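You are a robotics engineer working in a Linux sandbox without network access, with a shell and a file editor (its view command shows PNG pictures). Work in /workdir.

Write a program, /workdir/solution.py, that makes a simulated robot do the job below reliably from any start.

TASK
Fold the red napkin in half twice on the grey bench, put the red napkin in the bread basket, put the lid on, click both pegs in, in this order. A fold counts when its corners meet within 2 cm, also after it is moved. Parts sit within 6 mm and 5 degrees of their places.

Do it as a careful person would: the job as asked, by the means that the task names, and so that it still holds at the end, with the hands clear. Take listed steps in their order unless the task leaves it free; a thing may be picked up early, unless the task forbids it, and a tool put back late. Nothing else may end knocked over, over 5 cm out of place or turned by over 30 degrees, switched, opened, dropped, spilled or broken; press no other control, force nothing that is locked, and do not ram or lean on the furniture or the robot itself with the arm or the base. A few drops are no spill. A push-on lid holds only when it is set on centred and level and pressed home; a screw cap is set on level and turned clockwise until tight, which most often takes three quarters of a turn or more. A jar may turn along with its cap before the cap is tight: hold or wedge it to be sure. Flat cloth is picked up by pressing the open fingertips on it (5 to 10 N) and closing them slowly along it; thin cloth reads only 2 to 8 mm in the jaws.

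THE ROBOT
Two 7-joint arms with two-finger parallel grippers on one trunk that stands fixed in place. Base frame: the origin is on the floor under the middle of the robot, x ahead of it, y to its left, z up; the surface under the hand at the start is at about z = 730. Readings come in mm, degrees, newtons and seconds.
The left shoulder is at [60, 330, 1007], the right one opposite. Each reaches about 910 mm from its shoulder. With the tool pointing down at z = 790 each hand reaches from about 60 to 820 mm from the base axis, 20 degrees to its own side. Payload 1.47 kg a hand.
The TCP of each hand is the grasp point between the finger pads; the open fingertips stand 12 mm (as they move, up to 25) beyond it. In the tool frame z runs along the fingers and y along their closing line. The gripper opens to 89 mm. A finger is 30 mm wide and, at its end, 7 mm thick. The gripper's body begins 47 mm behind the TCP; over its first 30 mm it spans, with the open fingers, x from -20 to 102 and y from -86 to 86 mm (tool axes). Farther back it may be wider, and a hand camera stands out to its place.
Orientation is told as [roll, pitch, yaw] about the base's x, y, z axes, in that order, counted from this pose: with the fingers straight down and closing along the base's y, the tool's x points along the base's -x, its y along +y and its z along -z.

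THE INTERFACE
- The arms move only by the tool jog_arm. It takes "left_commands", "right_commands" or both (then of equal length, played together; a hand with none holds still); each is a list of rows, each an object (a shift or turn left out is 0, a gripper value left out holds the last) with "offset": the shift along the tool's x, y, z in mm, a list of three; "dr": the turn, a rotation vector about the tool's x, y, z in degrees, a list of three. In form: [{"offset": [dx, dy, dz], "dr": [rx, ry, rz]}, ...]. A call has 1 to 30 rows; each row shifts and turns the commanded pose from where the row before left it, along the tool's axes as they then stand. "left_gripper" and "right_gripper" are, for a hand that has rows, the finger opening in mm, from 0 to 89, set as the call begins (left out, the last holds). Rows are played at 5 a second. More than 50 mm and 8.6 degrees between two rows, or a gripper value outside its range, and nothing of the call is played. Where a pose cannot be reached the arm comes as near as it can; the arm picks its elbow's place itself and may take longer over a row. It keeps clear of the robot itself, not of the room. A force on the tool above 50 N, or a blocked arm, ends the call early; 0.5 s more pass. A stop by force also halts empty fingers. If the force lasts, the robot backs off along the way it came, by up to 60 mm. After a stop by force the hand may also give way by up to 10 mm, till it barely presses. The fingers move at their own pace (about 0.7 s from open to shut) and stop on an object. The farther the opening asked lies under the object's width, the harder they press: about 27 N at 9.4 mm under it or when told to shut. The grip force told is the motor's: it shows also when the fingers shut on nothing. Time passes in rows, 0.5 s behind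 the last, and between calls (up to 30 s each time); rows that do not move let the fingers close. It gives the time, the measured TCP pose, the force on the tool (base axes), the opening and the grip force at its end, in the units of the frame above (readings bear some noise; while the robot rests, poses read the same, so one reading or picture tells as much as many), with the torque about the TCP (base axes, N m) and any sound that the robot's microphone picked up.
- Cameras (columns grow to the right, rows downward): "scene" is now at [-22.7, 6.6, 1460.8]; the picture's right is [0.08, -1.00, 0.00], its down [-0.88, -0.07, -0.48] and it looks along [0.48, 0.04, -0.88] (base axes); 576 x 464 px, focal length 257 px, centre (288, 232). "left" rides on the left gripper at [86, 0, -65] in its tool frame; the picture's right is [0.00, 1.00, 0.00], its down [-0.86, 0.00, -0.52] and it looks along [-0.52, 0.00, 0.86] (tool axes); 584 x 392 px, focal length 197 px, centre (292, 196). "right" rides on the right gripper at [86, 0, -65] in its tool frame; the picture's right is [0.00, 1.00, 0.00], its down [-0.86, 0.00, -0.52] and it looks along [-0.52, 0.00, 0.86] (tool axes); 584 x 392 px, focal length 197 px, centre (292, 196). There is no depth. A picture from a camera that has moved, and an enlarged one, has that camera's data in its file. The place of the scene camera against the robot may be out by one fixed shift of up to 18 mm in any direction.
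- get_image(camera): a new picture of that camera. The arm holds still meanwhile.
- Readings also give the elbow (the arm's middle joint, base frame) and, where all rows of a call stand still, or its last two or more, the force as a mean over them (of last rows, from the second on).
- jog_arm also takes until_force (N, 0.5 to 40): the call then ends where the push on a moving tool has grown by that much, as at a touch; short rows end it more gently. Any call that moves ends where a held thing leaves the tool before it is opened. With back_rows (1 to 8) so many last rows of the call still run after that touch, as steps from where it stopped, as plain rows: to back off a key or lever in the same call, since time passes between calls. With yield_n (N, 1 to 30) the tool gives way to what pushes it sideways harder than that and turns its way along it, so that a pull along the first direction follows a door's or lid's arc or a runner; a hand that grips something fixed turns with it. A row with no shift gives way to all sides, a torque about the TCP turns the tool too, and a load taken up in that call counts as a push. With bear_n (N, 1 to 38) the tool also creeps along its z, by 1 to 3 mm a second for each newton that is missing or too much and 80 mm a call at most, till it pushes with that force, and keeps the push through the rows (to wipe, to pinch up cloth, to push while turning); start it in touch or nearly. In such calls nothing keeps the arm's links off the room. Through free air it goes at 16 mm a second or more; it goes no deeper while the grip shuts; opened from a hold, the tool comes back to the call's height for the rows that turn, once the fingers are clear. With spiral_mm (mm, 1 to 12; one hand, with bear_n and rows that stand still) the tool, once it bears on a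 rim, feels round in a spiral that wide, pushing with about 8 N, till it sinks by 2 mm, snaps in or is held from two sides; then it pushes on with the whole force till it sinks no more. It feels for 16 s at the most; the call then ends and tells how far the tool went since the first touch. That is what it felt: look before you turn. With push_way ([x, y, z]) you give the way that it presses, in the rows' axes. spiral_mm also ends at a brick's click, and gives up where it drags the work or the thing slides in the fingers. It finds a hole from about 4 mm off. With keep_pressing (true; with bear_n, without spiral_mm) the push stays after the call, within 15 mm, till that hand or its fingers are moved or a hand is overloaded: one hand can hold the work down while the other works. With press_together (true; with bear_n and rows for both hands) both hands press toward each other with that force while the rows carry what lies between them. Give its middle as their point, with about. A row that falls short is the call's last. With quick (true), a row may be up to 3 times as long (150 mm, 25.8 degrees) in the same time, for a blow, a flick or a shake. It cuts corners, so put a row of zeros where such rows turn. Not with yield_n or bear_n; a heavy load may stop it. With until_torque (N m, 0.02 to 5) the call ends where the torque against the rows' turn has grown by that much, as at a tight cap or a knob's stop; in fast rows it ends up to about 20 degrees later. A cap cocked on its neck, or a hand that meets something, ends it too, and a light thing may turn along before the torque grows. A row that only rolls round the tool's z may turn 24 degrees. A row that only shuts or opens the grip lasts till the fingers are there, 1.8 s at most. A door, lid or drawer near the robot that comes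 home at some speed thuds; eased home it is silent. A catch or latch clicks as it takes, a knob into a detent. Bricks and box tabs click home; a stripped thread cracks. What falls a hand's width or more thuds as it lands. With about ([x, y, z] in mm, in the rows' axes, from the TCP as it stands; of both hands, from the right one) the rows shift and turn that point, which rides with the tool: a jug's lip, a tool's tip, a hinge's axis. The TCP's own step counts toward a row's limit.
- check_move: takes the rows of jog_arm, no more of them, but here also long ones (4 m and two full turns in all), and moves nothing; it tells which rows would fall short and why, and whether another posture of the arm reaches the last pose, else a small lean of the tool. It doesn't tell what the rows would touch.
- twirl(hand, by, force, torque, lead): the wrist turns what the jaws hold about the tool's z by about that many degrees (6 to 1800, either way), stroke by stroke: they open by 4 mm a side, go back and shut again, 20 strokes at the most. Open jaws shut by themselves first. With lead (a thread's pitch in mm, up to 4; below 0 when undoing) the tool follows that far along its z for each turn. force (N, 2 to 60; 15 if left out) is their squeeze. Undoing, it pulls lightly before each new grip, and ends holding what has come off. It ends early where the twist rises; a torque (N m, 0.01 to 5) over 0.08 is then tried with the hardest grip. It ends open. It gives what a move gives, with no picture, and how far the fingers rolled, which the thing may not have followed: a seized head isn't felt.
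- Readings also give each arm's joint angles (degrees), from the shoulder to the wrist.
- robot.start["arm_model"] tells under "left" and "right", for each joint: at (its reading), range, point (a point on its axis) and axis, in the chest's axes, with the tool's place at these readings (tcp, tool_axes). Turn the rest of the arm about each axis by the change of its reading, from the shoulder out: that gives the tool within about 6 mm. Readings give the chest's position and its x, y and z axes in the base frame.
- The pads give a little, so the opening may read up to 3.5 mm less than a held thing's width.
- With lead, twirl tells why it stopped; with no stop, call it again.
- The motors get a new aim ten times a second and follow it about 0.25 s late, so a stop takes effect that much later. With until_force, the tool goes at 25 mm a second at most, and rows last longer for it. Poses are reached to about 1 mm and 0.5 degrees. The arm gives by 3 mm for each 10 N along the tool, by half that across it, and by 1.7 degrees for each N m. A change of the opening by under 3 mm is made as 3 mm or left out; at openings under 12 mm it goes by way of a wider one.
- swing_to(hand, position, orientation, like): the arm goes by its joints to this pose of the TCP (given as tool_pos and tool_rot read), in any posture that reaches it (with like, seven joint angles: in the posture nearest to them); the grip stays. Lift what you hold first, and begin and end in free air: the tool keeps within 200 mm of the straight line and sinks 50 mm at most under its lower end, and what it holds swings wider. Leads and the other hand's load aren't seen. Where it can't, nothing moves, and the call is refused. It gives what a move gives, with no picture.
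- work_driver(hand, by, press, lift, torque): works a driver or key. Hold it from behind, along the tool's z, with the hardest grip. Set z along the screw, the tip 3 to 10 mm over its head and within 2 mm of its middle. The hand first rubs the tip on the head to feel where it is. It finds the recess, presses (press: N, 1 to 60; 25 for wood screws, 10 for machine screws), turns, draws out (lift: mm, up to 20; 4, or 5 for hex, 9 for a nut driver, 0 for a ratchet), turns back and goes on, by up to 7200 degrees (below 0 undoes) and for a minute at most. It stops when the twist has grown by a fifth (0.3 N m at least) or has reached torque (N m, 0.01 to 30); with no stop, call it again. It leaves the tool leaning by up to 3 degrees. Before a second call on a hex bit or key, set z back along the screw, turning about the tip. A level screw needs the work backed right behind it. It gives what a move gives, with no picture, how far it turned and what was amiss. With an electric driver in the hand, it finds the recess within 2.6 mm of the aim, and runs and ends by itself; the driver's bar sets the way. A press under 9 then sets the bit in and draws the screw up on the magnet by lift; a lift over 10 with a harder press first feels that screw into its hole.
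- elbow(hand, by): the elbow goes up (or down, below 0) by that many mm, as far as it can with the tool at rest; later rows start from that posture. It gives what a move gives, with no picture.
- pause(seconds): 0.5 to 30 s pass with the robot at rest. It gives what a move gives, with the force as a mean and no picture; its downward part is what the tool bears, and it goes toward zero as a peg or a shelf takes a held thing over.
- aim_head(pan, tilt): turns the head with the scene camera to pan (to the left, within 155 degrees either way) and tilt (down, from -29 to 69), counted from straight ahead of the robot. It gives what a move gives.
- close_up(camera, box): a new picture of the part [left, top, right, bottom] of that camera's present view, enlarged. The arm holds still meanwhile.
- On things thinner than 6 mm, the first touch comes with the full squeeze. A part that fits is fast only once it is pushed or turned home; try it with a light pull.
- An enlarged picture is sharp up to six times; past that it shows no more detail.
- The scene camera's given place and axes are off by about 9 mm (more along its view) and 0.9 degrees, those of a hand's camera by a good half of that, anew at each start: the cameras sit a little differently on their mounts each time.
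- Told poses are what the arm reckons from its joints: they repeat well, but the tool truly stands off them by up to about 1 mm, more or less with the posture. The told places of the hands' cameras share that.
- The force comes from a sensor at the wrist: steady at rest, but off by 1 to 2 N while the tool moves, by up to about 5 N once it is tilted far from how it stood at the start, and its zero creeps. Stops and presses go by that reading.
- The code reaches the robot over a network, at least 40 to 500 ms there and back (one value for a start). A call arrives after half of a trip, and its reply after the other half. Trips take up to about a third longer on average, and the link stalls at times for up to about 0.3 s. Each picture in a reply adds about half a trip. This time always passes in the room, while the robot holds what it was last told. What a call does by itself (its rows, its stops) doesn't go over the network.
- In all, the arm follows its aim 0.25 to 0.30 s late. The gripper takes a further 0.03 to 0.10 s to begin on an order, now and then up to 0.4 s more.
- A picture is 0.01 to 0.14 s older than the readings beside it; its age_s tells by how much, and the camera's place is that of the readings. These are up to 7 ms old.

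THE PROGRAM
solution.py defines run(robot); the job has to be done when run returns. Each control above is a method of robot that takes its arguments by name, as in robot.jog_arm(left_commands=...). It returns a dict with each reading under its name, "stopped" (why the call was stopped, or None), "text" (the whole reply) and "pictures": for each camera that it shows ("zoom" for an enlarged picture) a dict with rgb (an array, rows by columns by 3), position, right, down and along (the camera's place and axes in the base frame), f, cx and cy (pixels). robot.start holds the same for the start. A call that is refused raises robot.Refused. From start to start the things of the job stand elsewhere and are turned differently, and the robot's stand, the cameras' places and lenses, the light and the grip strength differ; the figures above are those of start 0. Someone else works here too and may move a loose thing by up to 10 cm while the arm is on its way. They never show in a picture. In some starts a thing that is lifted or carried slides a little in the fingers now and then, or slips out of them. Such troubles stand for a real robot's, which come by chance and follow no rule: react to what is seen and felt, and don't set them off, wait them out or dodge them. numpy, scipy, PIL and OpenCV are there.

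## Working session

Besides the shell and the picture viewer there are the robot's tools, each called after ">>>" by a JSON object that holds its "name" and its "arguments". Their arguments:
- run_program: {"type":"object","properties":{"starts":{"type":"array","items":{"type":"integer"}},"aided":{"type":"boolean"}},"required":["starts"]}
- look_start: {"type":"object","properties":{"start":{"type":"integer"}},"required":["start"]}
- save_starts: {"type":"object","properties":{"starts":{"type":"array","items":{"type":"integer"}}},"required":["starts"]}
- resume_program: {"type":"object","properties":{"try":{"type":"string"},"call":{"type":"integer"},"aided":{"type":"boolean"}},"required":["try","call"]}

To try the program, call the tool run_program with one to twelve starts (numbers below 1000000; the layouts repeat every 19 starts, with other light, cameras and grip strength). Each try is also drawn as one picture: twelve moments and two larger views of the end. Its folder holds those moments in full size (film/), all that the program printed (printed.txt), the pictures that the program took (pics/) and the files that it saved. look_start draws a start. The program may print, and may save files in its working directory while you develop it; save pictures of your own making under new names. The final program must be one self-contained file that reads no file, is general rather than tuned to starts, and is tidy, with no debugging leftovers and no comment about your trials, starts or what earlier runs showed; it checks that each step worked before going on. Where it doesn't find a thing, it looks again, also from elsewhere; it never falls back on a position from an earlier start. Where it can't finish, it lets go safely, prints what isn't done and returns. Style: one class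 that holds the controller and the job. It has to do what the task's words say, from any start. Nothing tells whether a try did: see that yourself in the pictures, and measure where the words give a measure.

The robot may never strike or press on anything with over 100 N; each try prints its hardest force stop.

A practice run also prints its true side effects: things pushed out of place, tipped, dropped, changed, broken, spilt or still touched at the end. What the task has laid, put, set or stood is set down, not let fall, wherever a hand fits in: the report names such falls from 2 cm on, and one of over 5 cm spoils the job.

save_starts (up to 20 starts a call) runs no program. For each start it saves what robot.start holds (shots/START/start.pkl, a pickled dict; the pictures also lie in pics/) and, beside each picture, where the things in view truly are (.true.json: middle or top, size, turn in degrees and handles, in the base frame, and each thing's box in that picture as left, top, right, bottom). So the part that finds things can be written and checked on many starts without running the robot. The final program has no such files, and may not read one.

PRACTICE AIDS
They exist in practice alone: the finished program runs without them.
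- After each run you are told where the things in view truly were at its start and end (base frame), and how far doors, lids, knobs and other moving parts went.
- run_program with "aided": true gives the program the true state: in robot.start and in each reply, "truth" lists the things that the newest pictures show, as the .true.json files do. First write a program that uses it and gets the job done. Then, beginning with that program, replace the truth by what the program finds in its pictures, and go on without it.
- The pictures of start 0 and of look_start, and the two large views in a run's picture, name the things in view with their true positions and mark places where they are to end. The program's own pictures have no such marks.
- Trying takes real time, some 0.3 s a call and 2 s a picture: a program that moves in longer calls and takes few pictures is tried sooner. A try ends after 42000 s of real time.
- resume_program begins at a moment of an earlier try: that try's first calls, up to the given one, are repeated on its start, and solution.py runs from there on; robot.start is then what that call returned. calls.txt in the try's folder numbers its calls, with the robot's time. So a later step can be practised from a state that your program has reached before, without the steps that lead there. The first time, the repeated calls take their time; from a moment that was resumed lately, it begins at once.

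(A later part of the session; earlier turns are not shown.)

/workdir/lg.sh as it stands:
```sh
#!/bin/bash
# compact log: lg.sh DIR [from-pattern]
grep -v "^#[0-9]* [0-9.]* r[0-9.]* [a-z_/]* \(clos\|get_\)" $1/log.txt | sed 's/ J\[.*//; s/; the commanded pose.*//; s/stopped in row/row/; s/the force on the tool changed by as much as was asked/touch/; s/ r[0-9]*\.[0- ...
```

View /workdir/view/m.png

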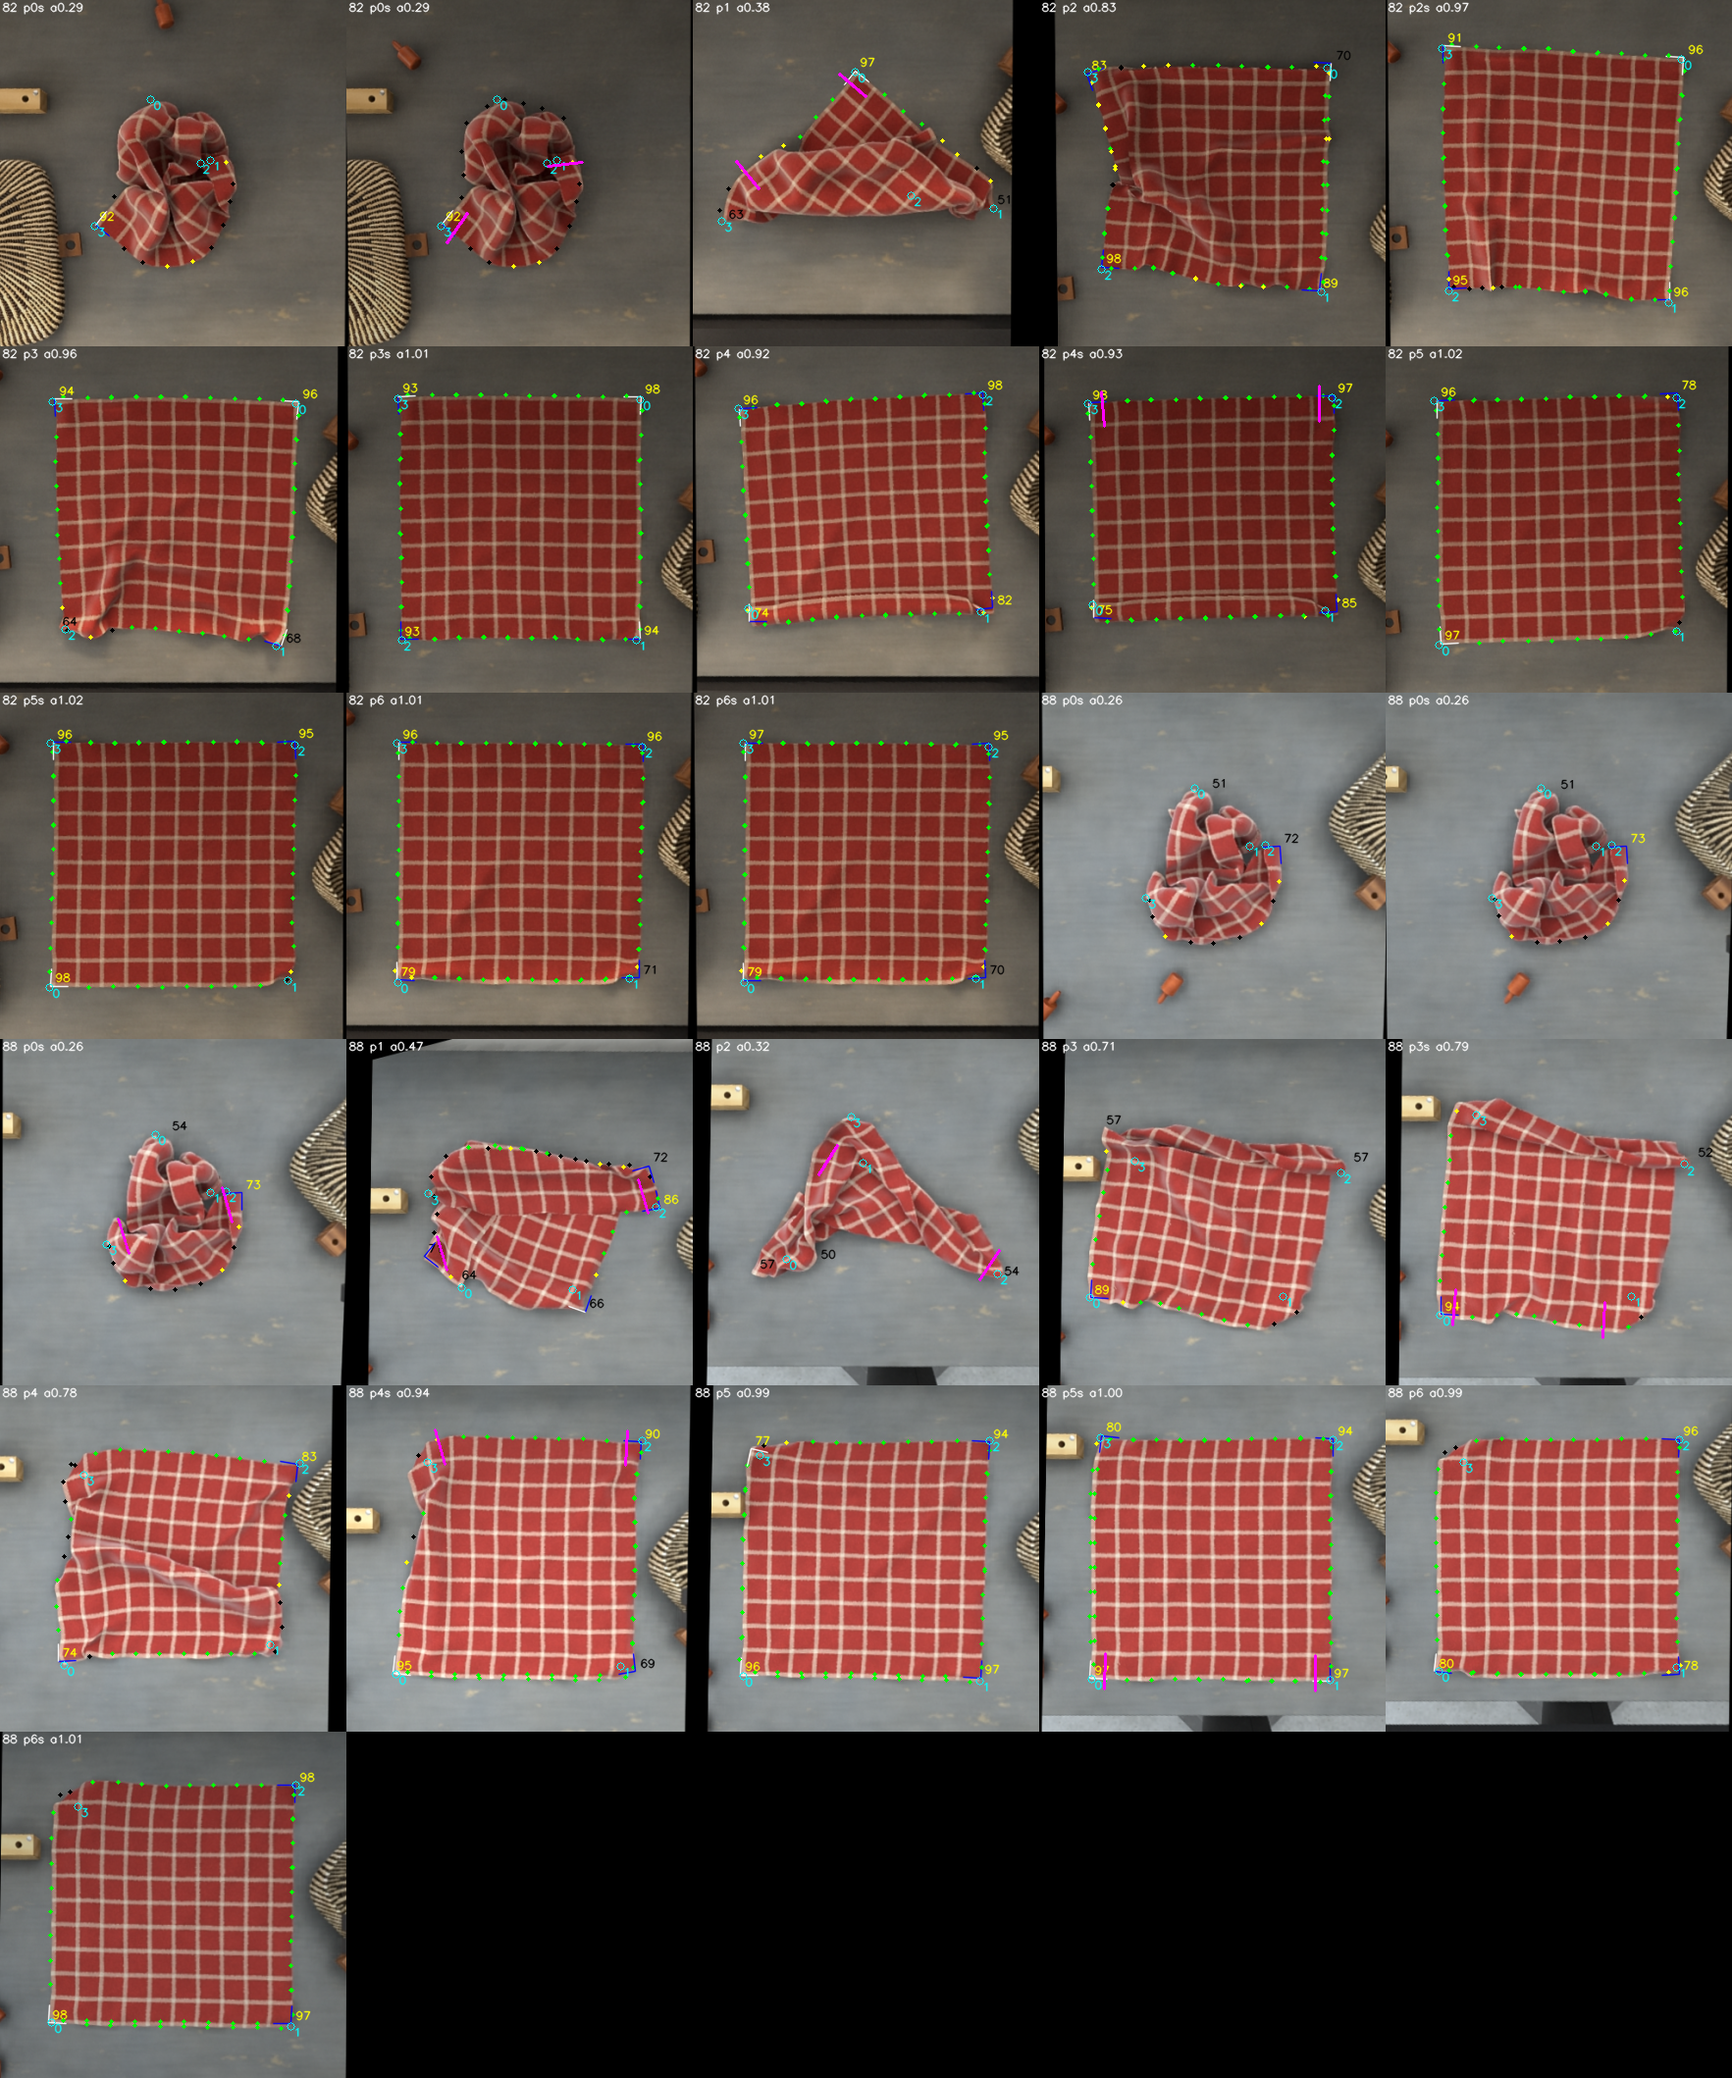

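```bash
cd /workdir; ./lg.sh runs/129_start81 260 | awk '/RES part/{c++} c==1' | head -90
```

```text
RES part True min 34
#132 275.9 measure_lid/locate/look/travel left=8 l [ 503.4 315.5 1018.2] y-90 l[ 0. 13.] F[-0.2, -0.2, 0.1] o32.1/0
#134 278.8 put_lid/carry_lid/travel left=8 leftG=50.0 l [503.4 381.4 839.5] y-88 F[-0.5, 0.0, 0.3] o50.0/0
#136 280.2 put_lid/carry_lid/take_knob left=2 leftG=50.0 l [503.8 379.1 786.3] y-88 F[-0.5, 0.1, 0.1] o50.0/0
#137 281.9 put_lid/carry_lid/take_knob left=4 until_force=8 l [503.2 378.8 763.5] y-88 F[0.3, 0.2, 0.3] o50.0/0
#138 283.2 put_lid/carry_lid/take_knob/hold left=1 leftG=0.0 l [503.6 378.8 763.7] y-88 F[0.4, 0.2, 0.3] o32.1/26
#139 285.8 carry_lid/make_room/rest/travel right=9 r [ 401. -440.5 1011.1] y90 F[0.2, -0.1, 0.5] o40.5/0
#140 287.3 put_lid/carry_lid left=4 l [502.9 378.7 838.6] y-88 F[-0.3, 0.1, -1.6] o32.1/26
#141 291.1 put_lid/carry_lid left=15 l [595.5 -34.6 838.9] y-131 l[ 1. -0.] F[-0.4, 0.0, -1.5] o32.1/26
#142 292.7 put_lid/carry_lid/travel left=4 l [594.5 -34.8 789.8] y-131 F[-0.2, -0.1, -1.4] o32.1/26
#143 295.2 put_lid/carry_lid left=8 until_force=4 l [595.3 -35.2 763.6] y-131 l[-0. -1.] F[0.0, 0.1, -0.2] o32.1/26 > row 8 (left hand): touch
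#144 296.3 put_lid/carry_lid/let_go/hold left=1 leftG=50.0 l [595.3 -35.2 763.7] y-131 l[-0. -1.] F[-0.1, 0.3, 0.6] o49.7/0
#145 297.8 put_lid/carry_lid/let_go left=4 l [594.4 -36. 822.8] y-131 l[-0. -1.] F[-0.1, 0.6, -0.2] o49.7/0
#146 301.7 look/make_room/rest/travel left=15 l [ 399.2 439.6 1011.2] y-90 F[-0.3, -0.3, 0.2] o49.7/0
#147 304.6 put_lid/locate/look/travel right=11 r [ 652.5 -339.5 1046.9] y90 l[ -0. -13.] F[0.1, -0.4, 0.1] o40.5/0
#149 308.3 measure_lid/locate/look/travel right=13 r [ 565.1 28.8 1017.8] y90 l[ 6. -13.] F[-0.4, -0.1, -0.1] o40.5/0
#151 313.8 put_lid/carry_lid/travel right=21 rightG=50.0 r [596.7 -33.8 838.8] y-131 F[0.1, -0.4, 0.8] o50.5/0
#153 315.2 put_lid/carry_lid/take_knob right=2 rightG=50.0 r [595.3 -34.3 785.7] y-131 F[0.1, -0.3, 0.6] o50.5/0
#154 316.8 put_lid/carry_lid/take_knob right=4 until_force=8 r [596.5 -34.7 764.5] y-131 F[0.2, -0.4, 0.8] o50.5/0
#155 318.1 put_lid/carry_lid/take_knob/hold right=1 rightG=0.0 r [596.3 -34.7 764.4] y-131 F[0.2, -0.1, 1.2] o32.1/26
#156 319.6 put_lid/carry_lid right=4 r [595.8 -34.8 839.6] y-131 F[0.2, 0.0, -0.6] o31.6/26
#157 323.0 put_lid/carry_lid right=13 r [ 653.7 -403.4 838.5] y-131 F[0.1, -0.2, -1.1] o31.6/26
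#158 324.3 put_lid/carry_lid/travel right=3 r [ 653.2 -404.2 824.9] y-131 F[0.0, -0.3, -1.0] o31.6/26
#159 325.8 put_lid/carry_lid right=8 until_force=4 r [ 653.8 -404.1 818.5] y-131 F[0.2, -0.2, 0.7] o31.6/26 > row 4 (right hand): touch
#160 327.0 put_lid/carry_lid right=7 until_force=6 r [ 652.8 -404. 818.7] y-131 F[0.0, -0.7, 1.6] o31.6/26 > row 3 (right hand): touch
#161 328.3 put_lid/carry_lid right=7 until_force=8 r [ 652.8 -404.1 818.6] y-131 F[0.0, -0.2, 0.8] o31.6/25 > row 3 (right hand): touch
RES PRINT Trying again: the lid does not sink onto the basket
#162 331.4 recover/put_back/travel right=12 r [596.4 -34.8 788.2] y-131 F[0.2, -0.1, -1.0] o31.6/26
#163 333.1 recover/put_back right=5 until_force=4 r [596.6 -35. 765.1] y-131 F[0.2, -0.9, 0.5] o31.6/25
#164 334.5 recover/put_back/hold left=1 right=1 leftG=67.7 rightG=49.6 l [ 399.2 439.3 1011.3] y-90 F[-0.3, -0.1, 0.4] o67.5/0 r [596.4 -34.8 764.1] y-131 F[-0.1, -0.4, 0.9] o49.7/0
#165 335.8 recover/put_back left=3 right=3 l [ 399.1 439. 1070.8] y-90 F[0.0, 0.2, -0.3] o67.5/0 r [596.9 -35.6 824.7] y-131 F[0.4, -0.3, 1.0] o49.7/0
#166 340.7 recover/rest/travel left=20 right=20 l [ 400.4 441. 1010.3] y-90 F[-0.4, 0.3, 0.2] o67.5/0 r [ 398.8 -437.7 1011.7] y90 F[-0.2, -0.2, 0.6] o49.7/0
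#167 342.2 recover/ease_arms/straighten right=4 r [ 380.7 -330.3 1080.1] y90 F[-0.1, -0.7, 0.3] o49.7/0
#168 345.9 recover/ease_arms/straighten swin hand=right position=[380.0, -330.0, 1105.0] orientation=[0, 0, 160] like=[5, -10, 0, 120, 0, 70, 0] r [ 380.5 -329.8 1080.4] y160 F[0.2, -0.4, 0.9] o49.7/0
#169 349.2 recover/survey/travel left=13 right=13 l [ 390.4 489.3 1129.4] y-90 F[-0.1, -0.1, 0.1] o67.5/0 r [ 389.6 -450.1 1129.8] y90 F[0.2, -0.3, 0.9] o49.7/0
#172 353.2 recover/survey/travel left=14 l [ 390.3 80.7 1130.8] y-90 F[-0.4, 0.1, 0.4] o67.5/0
#174 356.5 note_weaves/locate/look/travel right=11 r [ 656.3 -338.9 1046.5] y90 l[ -0. -13.] F[0.2, -0.4, 0.2] o49.7/0
#176 359.4 look/make_room/rest/travel right=9 r [ 400.1 -440.8 1008.8] y90 F[0.2, -0.3, 0.8] o49.7/0
#177 362.2 note_weaves/locate/look/travel left=10 l [ 531.6 -93.6 1020.3] y-90 l[11. 13.] F[-0.2, 0.5, 0.4] o67.5/0
#179 366.7 look/make_room/rest/travel left=15 l [ 400.4 440.1 1008.9] y-90 F[0.0, -0.1, 0.5] o67.5/0
#180 369.6 put_lid/locate/look/travel right=11 r [ 653.4 -340.1 1046.3] y90 l[ -0. -13.] F[0.1, 0.0, 0.4] o49.7/0
#182 373.3 measure_lid/locate/look/travel right=13 r [ 571.5 27.1 1018.5] y90 l[ 4. -13.] F[-0.1, -0.1, 0.2] o49.7/0
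#184 378.7 put_lid/carry_lid/travel right=22 rightG=50.0 r [596. -36.4 839.4] y-122 F[0.0, -0.2, 0.9] o49.7/0
#186 380.4 put_lid/carry_lid/take_knob right=2 rightG=50.0 r [594.8 -36.6 785.6] y-122 F[0.3, -0.6, 0.6] o49.7/0
#187 382.0 put_lid/carry_lid/take_knob right=4 until_force=8 r [594.8 -37. 764.9] y-122 F[0.1, -0.3, 1.1] o49.7/0
#188 383.1 put_lid/carry_lid/take_knob/hold right=1 rightG=0.0 r [594.7 -37. 765.1] y-122 F[-0.2, 0.0, 1.4] o32.1/26
#189 384.7 put_lid/carry_lid right=4 r [594.7 -37.2 839.5] y-122 F[0.7, -0.4, -0.9] o32.1/26
#190 388.0 put_lid/carry_lid right=13 r [ 653.5 -402.7 838.2] y-131 F[0.2, -0.2, -0.7] o32.1/26
#191 389.3 put_lid/carry_lid/travel right=3 r [ 652.9 -404. 824.8] y-131 F[0.2, -0.3, -0.8] o32.1/26
#192 391.7 put_lid/carry_lid right=8 until_force=4 r [ 653.6 -404. 800.1] y-131 F[0.2, -0.2, -0.5] o32.1/26 > row 8 (right hand): touch
#193 392.8 put_lid/carry_lid/let_go/hold right=1 rightG=50.0 r [ 653.7 -404.1 800.4] y-131 F[0.0, -0.2, 1.1] o49.7/0
#194 394.4 put_lid/carry_lid/let_go right=4 r [ 654. -403.8 860.7] y-131 F[0.3, -0.4, 1.0] o49.7/0
#195 399.5 measure_lid/locate/look/travel right=22 r [ 652.7 -339.8 1051.6] y90 l[ 0. -13.] F[0.2, -0.4, 0.3] o49.7/0
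MARK part196 call 196 t 399.5
```

```bash
cd /workdir; ./lg.sh runs/129_start81 300 | awk '/RES part/{c++} c>=2' | grep -B7 -A9 "Trying again" | head -120
```

```text
#203 416.2 click_peg/stand_peg/hand_over left=2 right=2 l [540.7 39.8 805.3] y-90 l[ 0. -45.] F[-0.1, 0.2, -0.1] o7.6/26 r [537. 11.1 846.6] y180 l[-0. 45.] F[0.7, -1.9, 1.2] o39.7/0
#204 417.8 click_peg/stand_peg/hand_over right=4 until_force=6 r [537.9 26.5 830.4] y-180 l[ 0. 45.] F[0.5, -1.8, 1.1] o39.7/0
#205 418.9 click_peg/stand_peg/hand_over/hold right=1 rightG=0.0 r [537.7 26.7 830.6] y-180 l[ 0. 45.] F[0.4, -1.5, 1.9] o20.8/26
#206 420.1 click_peg/stand_peg/hand_over/hold left=1 leftG=40.0 l [540.5 39.5 805.1] y-90 l[ 0. -45.] F[-0.3, 0.1, 0.0] o40.5/0
#207 421.8 click_peg/stand_peg/hand_over left=5 l [540.1 82.8 847.3] y-90 l[ -0. -45.] F[0.0, -0.1, 0.0] o40.5/0
#208 424.9 look/make_room/rest/travel left=12 l [ 401.1 440.4 1010.9] y-90 F[-0.3, -0.1, 0.1] o40.5/0
#209 427.0 click_peg/stand_peg/look/travel right=17 r [538.4 -78.5 854.8] y143 l[ 0. 26.] F[0.2, -0.5, 1.6] o0.0/21 > row 7 (right hand): the held thing left the tool
RES PRINT Trying again: something slipped out of a hand
#210 428.3 recover/put_back/hold left=1 right=1 leftG=58.5 rightG=40.0 l [ 401.2 440. 1010.6] y-90 F[0.0, 0.0, 0.2] o58.3/0 r [538.6 -78.1 854.4] y143 l[ 0. 26.] F[0.3, -0.8, 1.4] o40.0/0
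#211 429.7 recover/put_back left=3 right=3 l [ 400.8 439.8 1071. ] y-90 F[-0.1, 0.5, 0.0] o58.3/0 r [538.3 -78.8 914.4] y143 l[ 0. 26.] F[-0.1, -1.1, 1.2] o40.0/0
#212 432.6 recover/rest/travel left=11 right=11 l [ 400.5 440. 1009.6] y-90 F[-0.2, 0.3, 0.2] o58.3/0 r [ 400. -440.6 1009.7] y90 F[-0.2, 0.1, 1.4] o40.0/0
#213 434.7 recover/survey/travel left=7 right=7 l [ 389.1 490. 1129.8] y-90 F[-0.4, -0.4, 0.2] o58.3/0 r [ 390.1 -449.2 1130. ] y90 F[0.1, -0.2, 1.0] o40.0/0
#216 438.7 recover/survey/travel left=14 l [ 389.3 80.3 1128.8] y-90 F[0.0, 0.3, 0.2] o58.3/0
#218 442.5 look/make_room/rest/travel left=11 l [ 400.6 440.6 1010.8] y-90 F[-0.1, -0.2, 0.2] o58.3/0
#219 445.6 click_peg/peg_stands/look/travel right=12 r [ 544.2 -222.8 910.3] y90 F[0.2, -0.5, 0.9] o40.0/0
#221 448.4 fetch_peg/examine/look/travel right=9 rightG=40.0 r [568.8 -42.3 850.3] y90 F[0.3, -0.3, 0.9] o40.0/0
#223 454.6 fetch_peg/move_peg/take_peg/travel right=26 rightG=38.0 r [ 568.7 -120. 758.5] y-87 F[0.0, -0.3, 1.2] o36.7/0
--
#230 470.9 look/make_room/rest/travel right=30 r [ 408.2 -423.4 1005.2] y98 F[0.1, 0.1, 0.8] o38.3/0
#231 472.0 look/make_room/rest/travel right=2 r [ 402.2 -440.9 1011.1] y90 F[0.2, -0.2, 1.1] o38.3/0
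#232 476.3 fetch_peg/examine/look/travel left=17 leftG=40.0 l [588.6 -41.7 849.7] y-90 F[0.0, 0.1, 0.3] o40.5/0
#234 481.6 stand_peg/fetch_peg/take_peg/travel left=20 leftG=26.0 l [604.7 30.7 760. ] y135 F[-0.3, 0.5, 0.4] o26.5/0
#235 483.5 click_peg/stand_peg/fetch_peg/take_peg left=5 until_force=8 l [603.8 29.7 731.8] y135 F[0.1, 0.1, 0.5] o26.5/0
#236 484.8 stand_peg/fetch_peg/take_peg/hold left=1 leftG=0.0 l [603.8 29.7 731.8] y135 F[0.1, -0.1, 0.6] o7.6/26
#237 486.7 click_peg/stand_peg/hand_over/travel left=21 right=21 leftG=0.0 rightG=40.0 l [590.6 32.2 805.6] y164 l[ -0. -10.] F[-0.4, 0.1, 0.3] o0.0/19 r [ 430.1 -350.7 982.2] y109 l[-0. 9.] F[-0.4, -0.5, 1.4] o38.3/0 > row 6 (left hand): the held thing left the tool
RES PRINT Trying again: something slipped out of a hand
#238 488.0 recover/put_back/hold left=1 right=1 leftG=40.0 rightG=56.3 l [590.8 32.4 805.8] y163 l[ -0. -10.] F[-0.7, 0.1, 0.3] o40.0/0 r [ 429.9 -350.7 981.9] y109 l[-0. 9.] F[0.0, -0.5, 1.3] o56.4/0
#239 489.3 recover/put_back left=3 right=3 l [590.5 32.9 865.8] y163 l[ -0. -10.] F[-0.5, 0.2, 0.3] o40.0/0 r [ 429.8 -350.3 1042.1] y109 l[-0. 9.] F[0.2, -0.3, 1.1] o56.4/0
#240 493.4 recover/rest/travel left=16 right=16 l [ 398.9 439. 1009.8] y-90 F[-0.3, -0.3, 0.2] o40.0/0 r [ 400.6 -439.9 1010.7] y90 F[0.2, -0.3, 0.9] o56.4/0
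#241 494.9 recover/ease_arms/straighten left=4 l [ 379.7 330. 1079.8] y-90 F[-0.6, 0.3, -0.1] o40.0/0
#242 497.2 recover/ease_arms/straighten swin hand=left position=[380.0, 330.0, 1105.0] orientation=[0, 0, 200] like=[5, -10, 0, 120, 0, 70, 0] l [ 380. 330.5 1079.8] y-160 F[0.1, -0.2, 0.4] o40.0/0
#243 498.9 recover/ease_arms/straighten right=4 r [ 379.9 -329.5 1079.7] y90 F[0.2, -0.1, 0.7] o56.4/0
#244 502.8 recover/ease_arms/straighten swin hand=right position=[380.0, -330.0, 1105.0] orientation=[0, 0, 160] like=[5, -10, 0, 120, 0, 70, 0] r [ 380.2 -329.8 1080.8] y160 F[-0.1, -0.4, 0.9] o56.4/0
#245 506.2 recover/survey/travel left=13 right=13 l [ 480.4 579.8 1130.6] y-90 F[0.1, 0.2, 0.1] o40.0/0 r [ 480.2 -360.5 1128.3] y90 F[0.0, -0.5, 1.1] o56.4/0
#248 510.2 recover/survey/travel left=14 l [ 480. 169.8 1128.2] y-90 F[-0.4, -0.3, 0.5] o40.0/0
#250 513.9 click_peg/peg_stands/look/travel right=10 r [ 543.4 -221.9 911.3] y90 F[0.0, -0.4, 1.0] o56.4/0
#252 516.6 look/make_room/rest/travel right=9 r [ 399.4 -439.9 1010.8] y90 F[0.1, -0.2, 1.0] o56.4/0
#253 519.9 fetch_peg/examine/look/travel left=13 leftG=40.0 l [592.3 -62.7 850.8] y-90 F[-0.2, 0.3, 0.4] o40.0/0
#255 525.1 stand_peg/fetch_peg/take_peg/travel left=20 leftG=26.0 l [608.1 7.3 759.7] y135 F[0.0, -0.1, 0.2] o25.9/0
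#256 527.0 click_peg/stand_peg/fetch_peg/take_peg left=5 until_force=8 l [607.3 8. 731.7] y135 F[-0.3, -0.1, 0.2] o25.9/0
#257 528.1 stand_peg/fetch_peg/take_peg/hold left=1 leftG=0.0 l [607.4 8. 731.9] y135 F[-0.3, 0.2, 0.4] o8.1/26
#258 533.3 click_peg/stand_peg/hand_over/travel left=21 right=21 leftG=0.0 rightG=40.0 l [540. 40.5 804.8] y-90 l[ 0. -45.] F[0.0, 0.3, -0.1] o0.0/21 r [537.1 -16.1 873.1] y180 l[-0. 45.] F[0.6, -1.9, 1.1] o40.5/0 > row 21 (left hand): the held thing left the tool
RES PRINT Trying again: something slipped out of a hand
#259 534.6 recover/put_back/hold left=1 right=1 leftG=40.0 rightG=58.5 l [540. 40.5 804.8] y-90 l[ 0. -45.] F[0.1, 0.2, -0.3] o40.0/0 r [537.1 -16.2 873.1] y180 l[-0. 45.] F[0.4, -2.0, 1.2] o58.3/0
#260 536.0 recover/put_back left=3 right=3 l [540.1 40.4 865. ] y-90 l[ 0. -45.] F[0.1, -0.1, 0.2] o40.0/0 r [536.7 -16.2 933.6] y180 l[ 0. 45.] F[0.4, -1.8, 1.5] o58.3/0
#261 539.7 recover/rest/travel left=15 right=15 l [ 400. 441. 1009.4] y-90 F[-0.1, -0.3, -0.3] o40.0/0 r [ 400.3 -440.6 1008.7] y90 F[0.2, -0.1, 0.6] o58.3/0
#262 542.0 recover/survey/travel left=8 right=8 l [ 439.9 539.4 1130.4] y-90 F[0.2, 0.0, -0.1] o40.0/0 r [ 440.1 -398.9 1130.2] y90 F[0.1, -0.3, 0.7] o58.3/0
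#265 546.0 recover/survey/travel left=14 l [ 439. 130.2 1127.3] y-90 F[0.1, -0.3, 0.2] o40.0/0
#267 549.9 click_peg/peg_stands/look/travel right=11 r [ 542.7 -221.6 910.2] y90 F[0.1, -0.4, 0.7] o58.3/0
#269 552.8 look/make_room/rest/travel right=9 r [ 400.7 -440.8 1009.9] y90 F[0.0, -0.1, 0.8] o58.3/0
#270 556.1 fetch_peg/examine/look/travel left=13 leftG=40.0 l [ 545.2 -108. 851.4] y-90 F[-0.4, -0.1, 0.2] o40.0/0
#272 562.5 stand_peg/fetch_peg/take_peg/travel left=26 leftG=26.0 l [544.3 -43.6 759.7] y93 F[-0.4, -0.3, 0.2] o25.9/0
--
#318 660.0 click_peg/stand_peg/hand_over left=2 right=2 l [540.1 39.9 805.1] y-90 l[ -0. -45.] F[0.1, 0.2, 0.0] o7.6/26 r [542.5 11.2 846.1] y179 l[ 4. 47.] F[0.3, -2.1, 1.1] o40.0/0
#319 661.6 click_peg/stand_peg/hand_over right=4 until_force=6 r [543.9 26.7 831.6] y178 l[ 4. 47.] F[0.3, -2.1, 1.1] o40.0/0
#320 662.9 click_peg/stand_peg/hand_over/hold right=1 rightG=0.0 r [543.9 26.9 832.2] y178 l[ 4. 47.] F[0.1, -1.6, 2.9] o20.8/26
#321 664.2 click_peg/stand_peg/hand_over/hold left=1 leftG=40.0 l [540. 39.5 804.2] y-90 l[ -0. -45.] F[0.2, 0.0, 0.1] o39.7/0
#322 666.0 click_peg/stand_peg/hand_over left=5 l [540. 82.9 847.6] y-90 l[ 0. -45.] F[-0.2, -0.2, -0.2] o39.7/0
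#323 669.1 look/make_room/rest/travel left=12 l [ 399.8 440. 1010.5] y-90 F[0.1, 0.3, -0.1] o39.7/0
#324 671.2 click_peg/stand_peg/look/travel right=19 r [ 607.3 -198.2 851.6] y-153 l[ 4. 30.] F[0.3, -1.0, 1.4] o0.0/21 > heard: thud > row 7 (right hand): the held thing left the tool
RES PRINT Trying again: something slipped out of a hand
#325 672.5 recover/put_back/hold left=1 right=1 leftG=57.7 rightG=40.0 l [ 400.1 439.6 1010.3] y-90 F[-0.3, 0.2, 0.0] o57.5/0 r [ 607.4 -198.1 851.6] y-153 l[ 4. 30.] F[0.2, -1.3, 1.2] o40.0/0
#326 673.8 recover/put_back left=3 right=3 l [ 399.9 440.1 1070.3] y-90 F[0.3, 0.1, 0.6] o57.5/0 r [ 607.8 -198.9 912.3] y-153 l[ 4. 30.] F[0.2, -1.2, 1.0] o40.0/0
#327 678.2 recover/rest/travel left=18 right=18 l [ 400. 439.8 1009.7] y-90 F[0.3, 0.4, 0.4] o57.5/0 r [ 400.1 -440.2 1009.3] y90 F[0.2, -0.2, 0.7] o40.0/0
#328 680.3 recover/survey/travel left=7 right=7 l [ 390.1 490. 1129.8] y-90 F[-0.2, 0.1, 0.2] o57.5/0 r [ 390.6 -449.6 1130. ] y90 F[0.1, -0.4, 0.9] o40.0/0
#331 684.3 recover/survey/travel left=14 l [ 387.9 79.8 1129.1] y-90 F[0.6, 0.2, 0.6] o57.5/0
#333 688.7 click_peg/peg_stands/look/travel right=14 r [ 751.3 -413.9 908.8] y90 l[ 2. -0.] F[0.4, -0.2, 0.8] o40.0/0
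#335 691.9 look/make_room/rest/travel left=11 l [ 398.6 440.5 1008.7] y-90 F[0.2, -0.1, 0.4] o57.5/0
#336 695.0 fetch_peg/examine/look/travel right=12 rightG=40.0 r [ 559.2 -142.1 849.8] y90 F[0.3, -0.6, 0.5] o40.0/0
#338 701.0 fetch_peg/move_peg/take_peg/travel right=25 rightG=38.0 r [ 562.9 -219.9 760.2] y-98 F[0.6, -0.2, 1.0] o36.7/0
--
#359 751.8 click_peg/stand_peg/look/travel right=19 r [ 717.5 -583.6 873.1] y-104 l[ 4. -0.] F[0.1, -0.3, 0.3] o20.8/26
#361 758.2 click_peg/stand_peg/look/travel right=27 r [ 766.5 -414.6 876.7] y77 l[4. 0.] F[0.1, -0.3, 0.6] o20.5/26
#363 761.3 click_peg/stand_peg/travel right=11 r [ 764.2 -498.9 810.8] y139 l[ 4. -1.] F[0.2, -0.4, 0.3] o20.5/26
#364 763.5 click_peg/stand_peg right=7 until_force=10 r [ 766.9 -498.5 800.2] y139 l[ 4. -1.] F[1.2, -1.2, 1.5] o20.5/26 > row 7 (right hand): touch
#365 780.8 click_peg/stand_peg/hold right=3 bear_n=10 spiral_mm=4 r [ 763.9 -502.4 795.2] y142 l[ 5. -1.] F[4.3, -2.9, 9.5][0.0, -0.08, 0.0] o20.8/26 > the right tool went since the first touch: [-3.2, -3.6, -4.7]
#366 782.3 click_peg/stand_peg right=3 r [ 760.3 -500.4 816.6] y142 l[ 4. -1.] F[0.2, -0.6, 0.7] o20.8/26
#367 783.2 click_peg/stand_peg right=1 r [ 763.7 -503. 823.2] y142 l[ 5. -1.] F[0.2, -0.3, 0.3] o20.8/26
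RES PRINT Trying again: the peg does not enter its hole
#368 787.0 recover/put_back/travel right=15 r [538.6 -19.9 778.7] y179 l[ 4. 47.] F[1.0, -2.1, 0.6] o20.8/26
#369 788.7 recover/put_back right=5 until_force=4 r [539.8 -20.5 754.4] y179 l[ 4. 46.] F[0.7, -2.2, 1.0] o20.8/26
#370 789.8 recover/put_back/hold left=1 right=1 leftG=57.7 rightG=40.0 l [ 399.6 438.9 1011.3] y-90 F[-0.2, -0.1, -0.1] o57.5/0 r [539.8 -20.6 754.6] y179 l[ 4. 46.] F[0.7, -1.9, 1.2] o39.7/0
#371 791.1 recover/put_back left=3 right=3 l [ 399.7 438.5 1071.7] y-90 F[0.0, 0.1, 0.8] o57.5/0 r [539.2 -21. 814.2] y179 l[ 4. 46.] F[0.7, -1.9, 0.8] o39.7/0
#372 794.9 recover/rest/travel left=15 right=15 l [ 399.7 440.2 1010.4] y-90 F[-0.5, 0.2, 0.6] o57.5/0 r [ 399.4 -441.2 1007.6] y90 F[0.5, -0.4, 0.5] o39.7/0
#373 796.4 recover/ease_arms/straighten left=4 l [ 378.9 329.7 1080. ] y-90 F[0.4, 0.4, 0.0] o57.5/0
#374 800.2 recover/ease_arms/straighten swin hand=left position=[380.0, 330.0, 1105.0] orientation=[0, 0, 200] like=[5, -10, 0, 120, 0, 70, 0] l [ 380.1 329.8 1079.9] y-160 F[-0.1, 0.3, 0.6] o57.5/0
#375 803.5 recover/survey/travel left=13 right=13 l [ 480.3 580. 1130.5] y-90 F[-0.3, 0.4, 0.8] o57.5/0 r [ 479.5 -360.2 1129.8] y90 F[0.3, -0.6, 0.8] o39.7/0
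#378 807.5 recover/survey/travel left=14 l [ 481.3 170.1 1129. ] y-90 F[0.1, -0.1, 0.3] o57.5/0
```

```bash
cd /workdir; for d in runs/*_start*; do if [ -f $d/log.txt ] && grep -q "held thing left" $d/log.txt; then ./lg.sh $d 400 | grep "held thing left" | sed "s|^|${d#runs/} |" | sed 's/F\[[^]]*\]//g' | cut -c1-230; fi; done | tail -60
```

```text
041_start30 #97 212.3 spread/unpinch left=2 right=2 l [461.7 128.5 762.5] y-90  o77.5/0 r [ 459.5 -163.2 764.1] y90  o77.5/0 > row 2 (left hand): the held thing left the tool
041_start31 #95 211.2 spread/unpinch left=2 right=2 l [358.6 191.3 763.7] y-90  o77.5/0 r [361.6 -83.5 764.2] y90  o78.3/0 > row 2 (left hand): the held thing left the tool
041_start31 #114 252.2 spread/unpinch left=2 right=2 l [360.2 199.5 764.6] y-90  o77.5/0 r [361.1 -97.6 763.7] y90  o77.5/0 > row 2 (left hand): the held thing left the tool
043_start34 #55 123.7 spread left=7 right=7 until_force=3.5 l [ 315.2 100.6 1084. ] y-90 l[ 0. -1.]  o0.0/0 r [ 315.8 -157.3 1083.5] y90 l[-0. 2.]  o3.1/28 > stops so far: 1, the hardest at 52 N > row 5 (left hand): the held thing
043_start37 #71 141.8 spread/pinch left=1 right=1 l [737.4 18.7 737.1] y-161 l[9. 1.]  o0.8/0 r [530.6 -73.5 737.2] y64  o0.0/21 > row 1 (left hand): the held thing left the tool
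049_start36 #25 48.6 clear_zone/move_peg/travel left=12 l [607. 226.6 768.4] y159  o0.0/23 > row 9 (left hand): the held thing left the tool
050_start34 #22 336.6 left=19 right=19 l [ 329.3 122.6 1062.4] y-180 l[-0. 1.]  o2.1/28 r [ 329. -173.4 1063. ] y180 l[-0. -1.]  o0.0/22 > row 5 (right hand): the held thing left the tool
051_start35 #36 331.6 double left=6 right=6 l [672.2 89.1 914.6] y-89 l[ 1. -12.]  o0.0/23 r [674.9 -93. 913.2] y88 l[ 1. 11.]  o2.2/28 > row 5 (left hand): the held thing left the tool
058_start22 #111 279.4 put_napkin/pinch/hold right=1 rightG=0.0 bear_n=8 r [ 644.1 -110.2 728.9] y176 l[ 1. -0.] [0.03, 0.04, 0.01] o0.0/22 > row 1 (right hand): the held thing left the tool
058_start23 #96 232.3 spread/pinch left=1 right=1 l [423.4 -63.3 736.1] y-87  o0.0/23 r [691.3 -50.6 737.5] y-86  o2.0/28 > row 1 (left hand): the held thing left the tool
058_start23 #106 261.7 spread/pinch left=1 right=1 l [431.3 -68.3 736.9] y-85  o0.0/19 r [686.4 -52.4 737.6] y-85  o2.0/28 > row 1 (left hand): the held thing left the tool
058_start26 #46 105.8 spread/pinch left=1 right=1 l [663.1 136.6 737.1] y84  o2.5/7 r [389.4 157.8 737.2] y-98  o0.0/22 > row 1 (right hand): the held thing left the tool
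058_start28 #119 276.7 put_napkin/pinch/hold right=1 rightG=0.0 bear_n=8 r [633.6 77. 729.4] y-47 [-0.08, -0.01, 0.0] o1.5/27 > row 1 (right hand): the held thing left the tool
058_start31 #36 68.8 clear_zone/move_peg/travel left=15 l [341.6 155.8 768. ] y107  o0.0/23 > row 6 (left hand): the held thing left the tool
058_start31 #191 489.6 put_napkin/pinch/hold right=1 rightG=0.0 bear_n=8 r [493.1 131.1 730.2] y142 [0.04, 0.0, 0.0] o17.5/6 > row 1 (right hand): the held thing left the tool
061_start28 #12 241.1 left=2 right=2 l [312.8 148.2 767.9] y-60 l[ 8. -14.]  o47.4/0 r [369.8 44.2 773.1] y120 l[-8. 13.]  o47.4/0 > row 2 (left hand): the held thing left the tool
089_start20 #161 382.9 advance_napkin/spread/pinch left=1 right=1 l [455.6 22.3 743. ] y-71 l[ 5. -15.]  o4.8/25 r [495.2 -91.6 741.2] y109 l[-5. 15.]  o0.0/0 > row 1 (right hand): the held thing left the tool
089_start21 #134 299.9 advance_napkin/spread/pinch/hold left=1 right=1 leftG=0.0 rightG=0.0 bear_n=8 l [315.3 147.9 731.6] y-97 [-0.07, -0.1, 0.0] o2.4/5 r [ 308.4 -154.7 731.2] y92 l[-1. -1.] [0.0, 0.07, 0.02] o2.0/28 > row 1 (ri
089_start24 #251 554.9 put_lid/carry_lid right=4 r [593.2 -35.7 837.3] y-127  o0.0/22 > row 4 (right hand): the held thing left the tool
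089_start30 #226 471.5 stand_peg/fetch_peg/move_peg/travel left=29 l [715.8 166.4 764.8] y123 l[-5. 3.]  o0.0/22 > row 17 (left hand): the held thing left the tool
089_start30 #255 534.1 click_peg/stand_peg/hand_over/travel left=16 right=16 leftG=0.0 rightG=40.0 l [615.2 88.8 805.6] y-145 l[ 0. -18.]  o0.0/20 r [ 454.3 -275.7 957.3] y125 l[ 0. 17.]  o39.7/0 > row 8 (left hand): the held thin
089_start30 #321 680.6 click_peg/stand_peg/hand_over/travel left=16 right=16 leftG=0.0 rightG=40.0 l [541.2 42.4 804.3] y-91 l[ 0. -44.]  o0.0/20 r [536. -23.4 876.2] y179 l[ 0. 44.]  o40.0/0 > row 15 (left hand): the held thing l
099_start21 #75 138.1 advance_napkin/prepare_napkin/spread/pinch left=1 right=1 l [415.4 112.2 739.9] y-90  o2.0/7 r [ 427.3 -172.9 738.7] y117  o0.3/0 > row 1 (right hand): the held thing left the tool
099_start21 #96 177.5 advance_napkin/prepare_napkin/spread/pinch left=1 right=1 l [640.8 96.5 737. ] y153  o2.0/28 r [410. 109.2 737.9] y-152  o0.0/23 > row 1 (right hand): the held thing left the tool
099_start25 #128 327.3 advance_napkin/prepare_napkin/spread left=8 right=8 until_force=3.5 l [ 269.2 169.1 1114.5] y-90 l[ 0. -7.]  o1.9/8 r [ 270.7 -22.3 1115.8] y90 l[0. 7.]  o0.0/0 > row 3 (right hand): the held thing left the 
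099_start25 #156 405.3 recover/put_back/travel left=7 l [655.9 152.4 824.3] y172 l[14. 0.]  o2.4/4 > row 6 (right hand): the held thing left the tool
099_start31 #178 426.6 advance_napkin/spread/pinch left=1 right=1 l [645. 85.3 739. ] y-90 l[ 0. -3.]  o0.4/0 r [503.8 -10.4 738.7] y56 l[2. 3.]  o1.5/28 > stops so far: 1, the hardest at 50 N > row 1 (left hand): the held thing l
099_start31 #201 472.1 advance_napkin/prepare_napkin/spread/pinch left=1 right=1 l [581.7 46.9 741.4] y-100 l[ -2. -11.]  o1.5/4 r [556.3 -87.5 740.4] y75 l[ 3. 11.]  o0.4/0 > stops so far: 1, the hardest at 50 N > row 1 (right ha
099_start33 #185 432.4 click_peg/stand_peg/look/travel right=15 r [380.5 -93.1 858.2] y137 l[ 0. 17.]  o0.0/22 > heard: thud > row 8 (right hand): the held thing left the tool
099_start33 #246 585.6 click_peg/stand_peg/hand_over/travel left=26 right=26 leftG=0.0 rightG=40.0 l [474.8 40.2 805.4] y-90 l[ -0. -45.]  o0.0/20 r [472.5 -15.9 872.7] y180 l[ 0. 45.]  o40.0/0 > row 26 (left hand): the held thing
099_start35 #25 54.9 prepare_napkin/clear_zone/move_peg/travel left=18 l [725.6 228.7 766.6] y78 l[ -1. -18.]  o0.0/21 > row 13 (left hand): the held thing left the tool
099_start36 #269 642.2 advance_napkin/prepare_napkin/fold_once/lay_fold left=13 right=13 l [265.2 19.8 739.4] y150  o1.9/28 r [ 525.2 -130.9 740.4] y150  o0.0/23 > stops so far: 1, the hardest at 50 N > row 13 (right hand): the he
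112_start39 #167 363.9 prepare_napkin/spread/pinch/hold left=1 right=1 leftG=0.0 rightG=0.0 bear_n=8 l [682.9 158.5 731.6] y-180 l[ 0. -1.] [-0.12, 0.1, 0.01] o2.0/28 r [383.6 159.7 731.9] y-174 [-0.01, -0.08, 0.02] o2.0/28 > row 
112_start40 #51 106.8 prepare_napkin/clear_zone/move_peg/travel left=9 l [697.3 291.2 768.5] y-178  o0.0/21 > row 8 (left hand): the held thing left the tool
112_start44 #141 320.2 put_lid/carry_lid left=4 l [338. 448.6 835.1] y-174  o0.0/22 > row 4 (left hand): the held thing left the tool
112_start44 #192 414.6 click_peg/stand_peg/hand_over/travel left=17 right=17 leftG=0.0 rightG=40.0 l [582.1 261.8 804.9] y-156 l[ 1. -12.]  o0.0/23 r [ 452.8 -144.5 1003.4] y114 l[0. 3.]  o39.7/0 > row 6 (left hand): the held thin
112_start44 #229 485.4 click_peg/stand_peg/hand_over/travel left=29 right=29 leftG=0.0 rightG=40.0 l [506.2 150.8 805.3] y165 l[ 0. -21.]  o0.0/23 r [ 432.4 -215.6 947.4] y132 l[-0. 20.]  o39.7/0 > row 15 (left hand): the held thi
112_start44 #247 527.2 click_peg/stand_peg/hand_over/travel left=29 right=29 leftG=0.0 rightG=40.0 l [466.3 102.3 805.5] y167 l[ -0. -22.]  o0.0/23 r [ 434.3 -202.1 943.2] y134 l[ 0. 22.]  o39.7/0 > row 15 (left hand): the held th
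112_start45 #149 317.4 put_lid/carry_lid right=12 r [ 536.7 -140.5 838.6] y152  o0.0/22 > row 7 (right hand): the held thing left the tool
112_start49 #165 413.0 put_lid/carry_lid left=13 l [539.4 65.4 838.3] y162  o0.0/23 > row 11 (left hand): the held thing left the tool
112_start49 #203 494.7 stand_peg/fetch_peg/move_peg/travel left=20 l [604.6 177.9 755.1] y45  o0.0/23 > row 20 (left hand): the held thing left the tool
112_start49 #271 657.5 click_peg/stand_peg/hand_over/travel left=16 right=16 leftG=0.0 rightG=40.0 l [642.5 106.1 805.2] y-135 l[ 0. -11.]  o0.0/22 r [ 432. -340.8 976.9] y111 l[-0. 11.]  o40.0/0 > row 6 (left hand): the held thin
116_start55 #398 920.3 click_peg/stand_peg/hand_over/travel left=17 right=17 leftG=0.0 rightG=40.0 l [544.2 144.4 804.9] y-134 l[ -0. -24.]  o0.0/21 r [ 420.7 -173.2 958. ] y137 l[ 0. 16.]  o39.7/0 > row 10 (left hand): the held t
116_start60 #317 688.9 click_peg/stand_peg/hand_over/travel left=17 right=17 leftG=0.0 rightG=40.0 l [478. 63.7 805.7] y-111 l[ -0. -35.]  o0.0/21 r [464.8 -99.2 914.5] y159 l[ 0. 32.]  o39.5/0 > stops so far: 1, the hardest at 50
116_start60 #341 737.0 click_peg/stand_peg/look/travel right=17 r [ 518.2 -226.3 860.3] y-130 l[ 0. 20.]  o0.0/22 > heard: thud > stops so far: 1, the hardest at 50 N > row 9 (right hand): the held thing left the tool
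117_start49 #48 88.8 advance_napkin/prepare_napkin/clear_zone/carry_lid left=4 l [477.2 270.2 839.8] y-89  o0.0/23 > row 4 (left hand): the held thing left the tool
117_start49 #71 127.8 advance_napkin/prepare_napkin/clear_zone/carry_lid left=4 l [476.7 275.7 839.7] y-89  o0.0/22 > row 1 (left hand): the held thing left the tool
117_start50 #56 131.8 prepare_napkin/clear_zone/move_peg/travel left=15 l [373.1 288.3 767.5] y47  o0.0/21 > row 14 (left hand): the held thing left the tool
118_start67 #48 104.8 prepare_napkin/spread/pinch/hold left=1 right=1 leftG=0.0 rightG=0.0 bear_n=8 l [416.8 91.2 731. ] y-135 l[ 0. -1.] [0.04, 0.01, 0.01] o2.0/27 r [455.9 -78.8 732.9] y168 l[-0. 1.] [0.02, -0.03, -0.01] o2.0/28
118_start73 #39 79.2 prepare_napkin/clear_zone/move_peg/travel right=11 r [ 689.8 -250.3 742.2] y180  o0.0/22 > row 11 (right hand): the held thing left the tool
129_start81 #209 427.0 click_peg/stand_peg/look/travel right=17 r [538.4 -78.5 854.8] y143 l[ 0. 26.]  o0.0/21 > row 7 (right hand): the held thing left the tool
129_start81 #237 486.7 click_peg/stand_peg/hand_over/travel left=21 right=21 leftG=0.0 rightG=40.0 l [590.6 32.2 805.6] y164 l[ -0. -10.]  o0.0/19 r [ 430.1 -350.7 982.2] y109 l[-0. 9.]  o38.3/0 > row 6 (left hand): the held thing
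129_start81 #258 533.3 click_peg/stand_peg/hand_over/travel left=21 right=21 leftG=0.0 rightG=40.0 l [540. 40.5 804.8] y-90 l[ 0. -45.]  o0.0/21 r [537.1 -16.1 873.1] y180 l[-0. 45.]  o40.5/0 > row 21 (left hand): the held thing l
129_start81 #324 671.2 click_peg/stand_peg/look/travel right=19 r [ 607.3 -198.2 851.6] y-153 l[ 4. 30.]  o0.0/21 > heard: thud > row 7 (right hand): the held thing left the tool
129_start85 #165 332.9 put_lid/carry_lid right=12 r [380.3 -35.5 840.1] y168 l[ 1. -0.]  o0.0/22 > row 6 (right hand): the held thing left the tool
129_start85 #322 571.3 click_peg/stand_peg/hand_over/travel left=21 right=21 leftG=0.0 rightG=40.0 l [469.1 176.7 804.1] y-96 l[ -0. -43.]  o0.0/22 r [467.1 102.9 881.4] y176 l[ 0. 42.]  o39.6/0 > row 20 (left hand): the held thin
129_start85 #371 666.8 stand_peg/fetch_peg/move_peg/travel left=7 l [377.7 214.6 745.8] y180 l[-19. -5.]  o0.0/19 > row 7 (left hand): the held thing left the tool
129_start85 #402 719.8 click_peg/stand_peg/hand_over/travel left=16 right=16 leftG=0.0 rightG=40.0 l [401.7 224. 804.7] y-138 l[ -0. -16.]  o0.0/22 r [ 399.9 -135.8 897.9] y121 l[ 0. 15.]  o40.0/0 > row 7 (left hand): the held thi
129_start89 #200 413.9 put_lid/carry_lid right=4 r [403.3 33.6 839.1] y-85  o0.0/22 > row 4 (right hand): the held thing left the tool
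129_start91 #93 217.2 advance_napkin/prepare_napkin/spread left=15 right=15 l [ 685.4 95. 1013. ] y-90 l[10. -4.]  o2.0/29 r [ 685.1 -144.4 1012.8] y-90 l[9. 2.]  o0.0/23 > row 4 (right hand): the held thing left the tool
```

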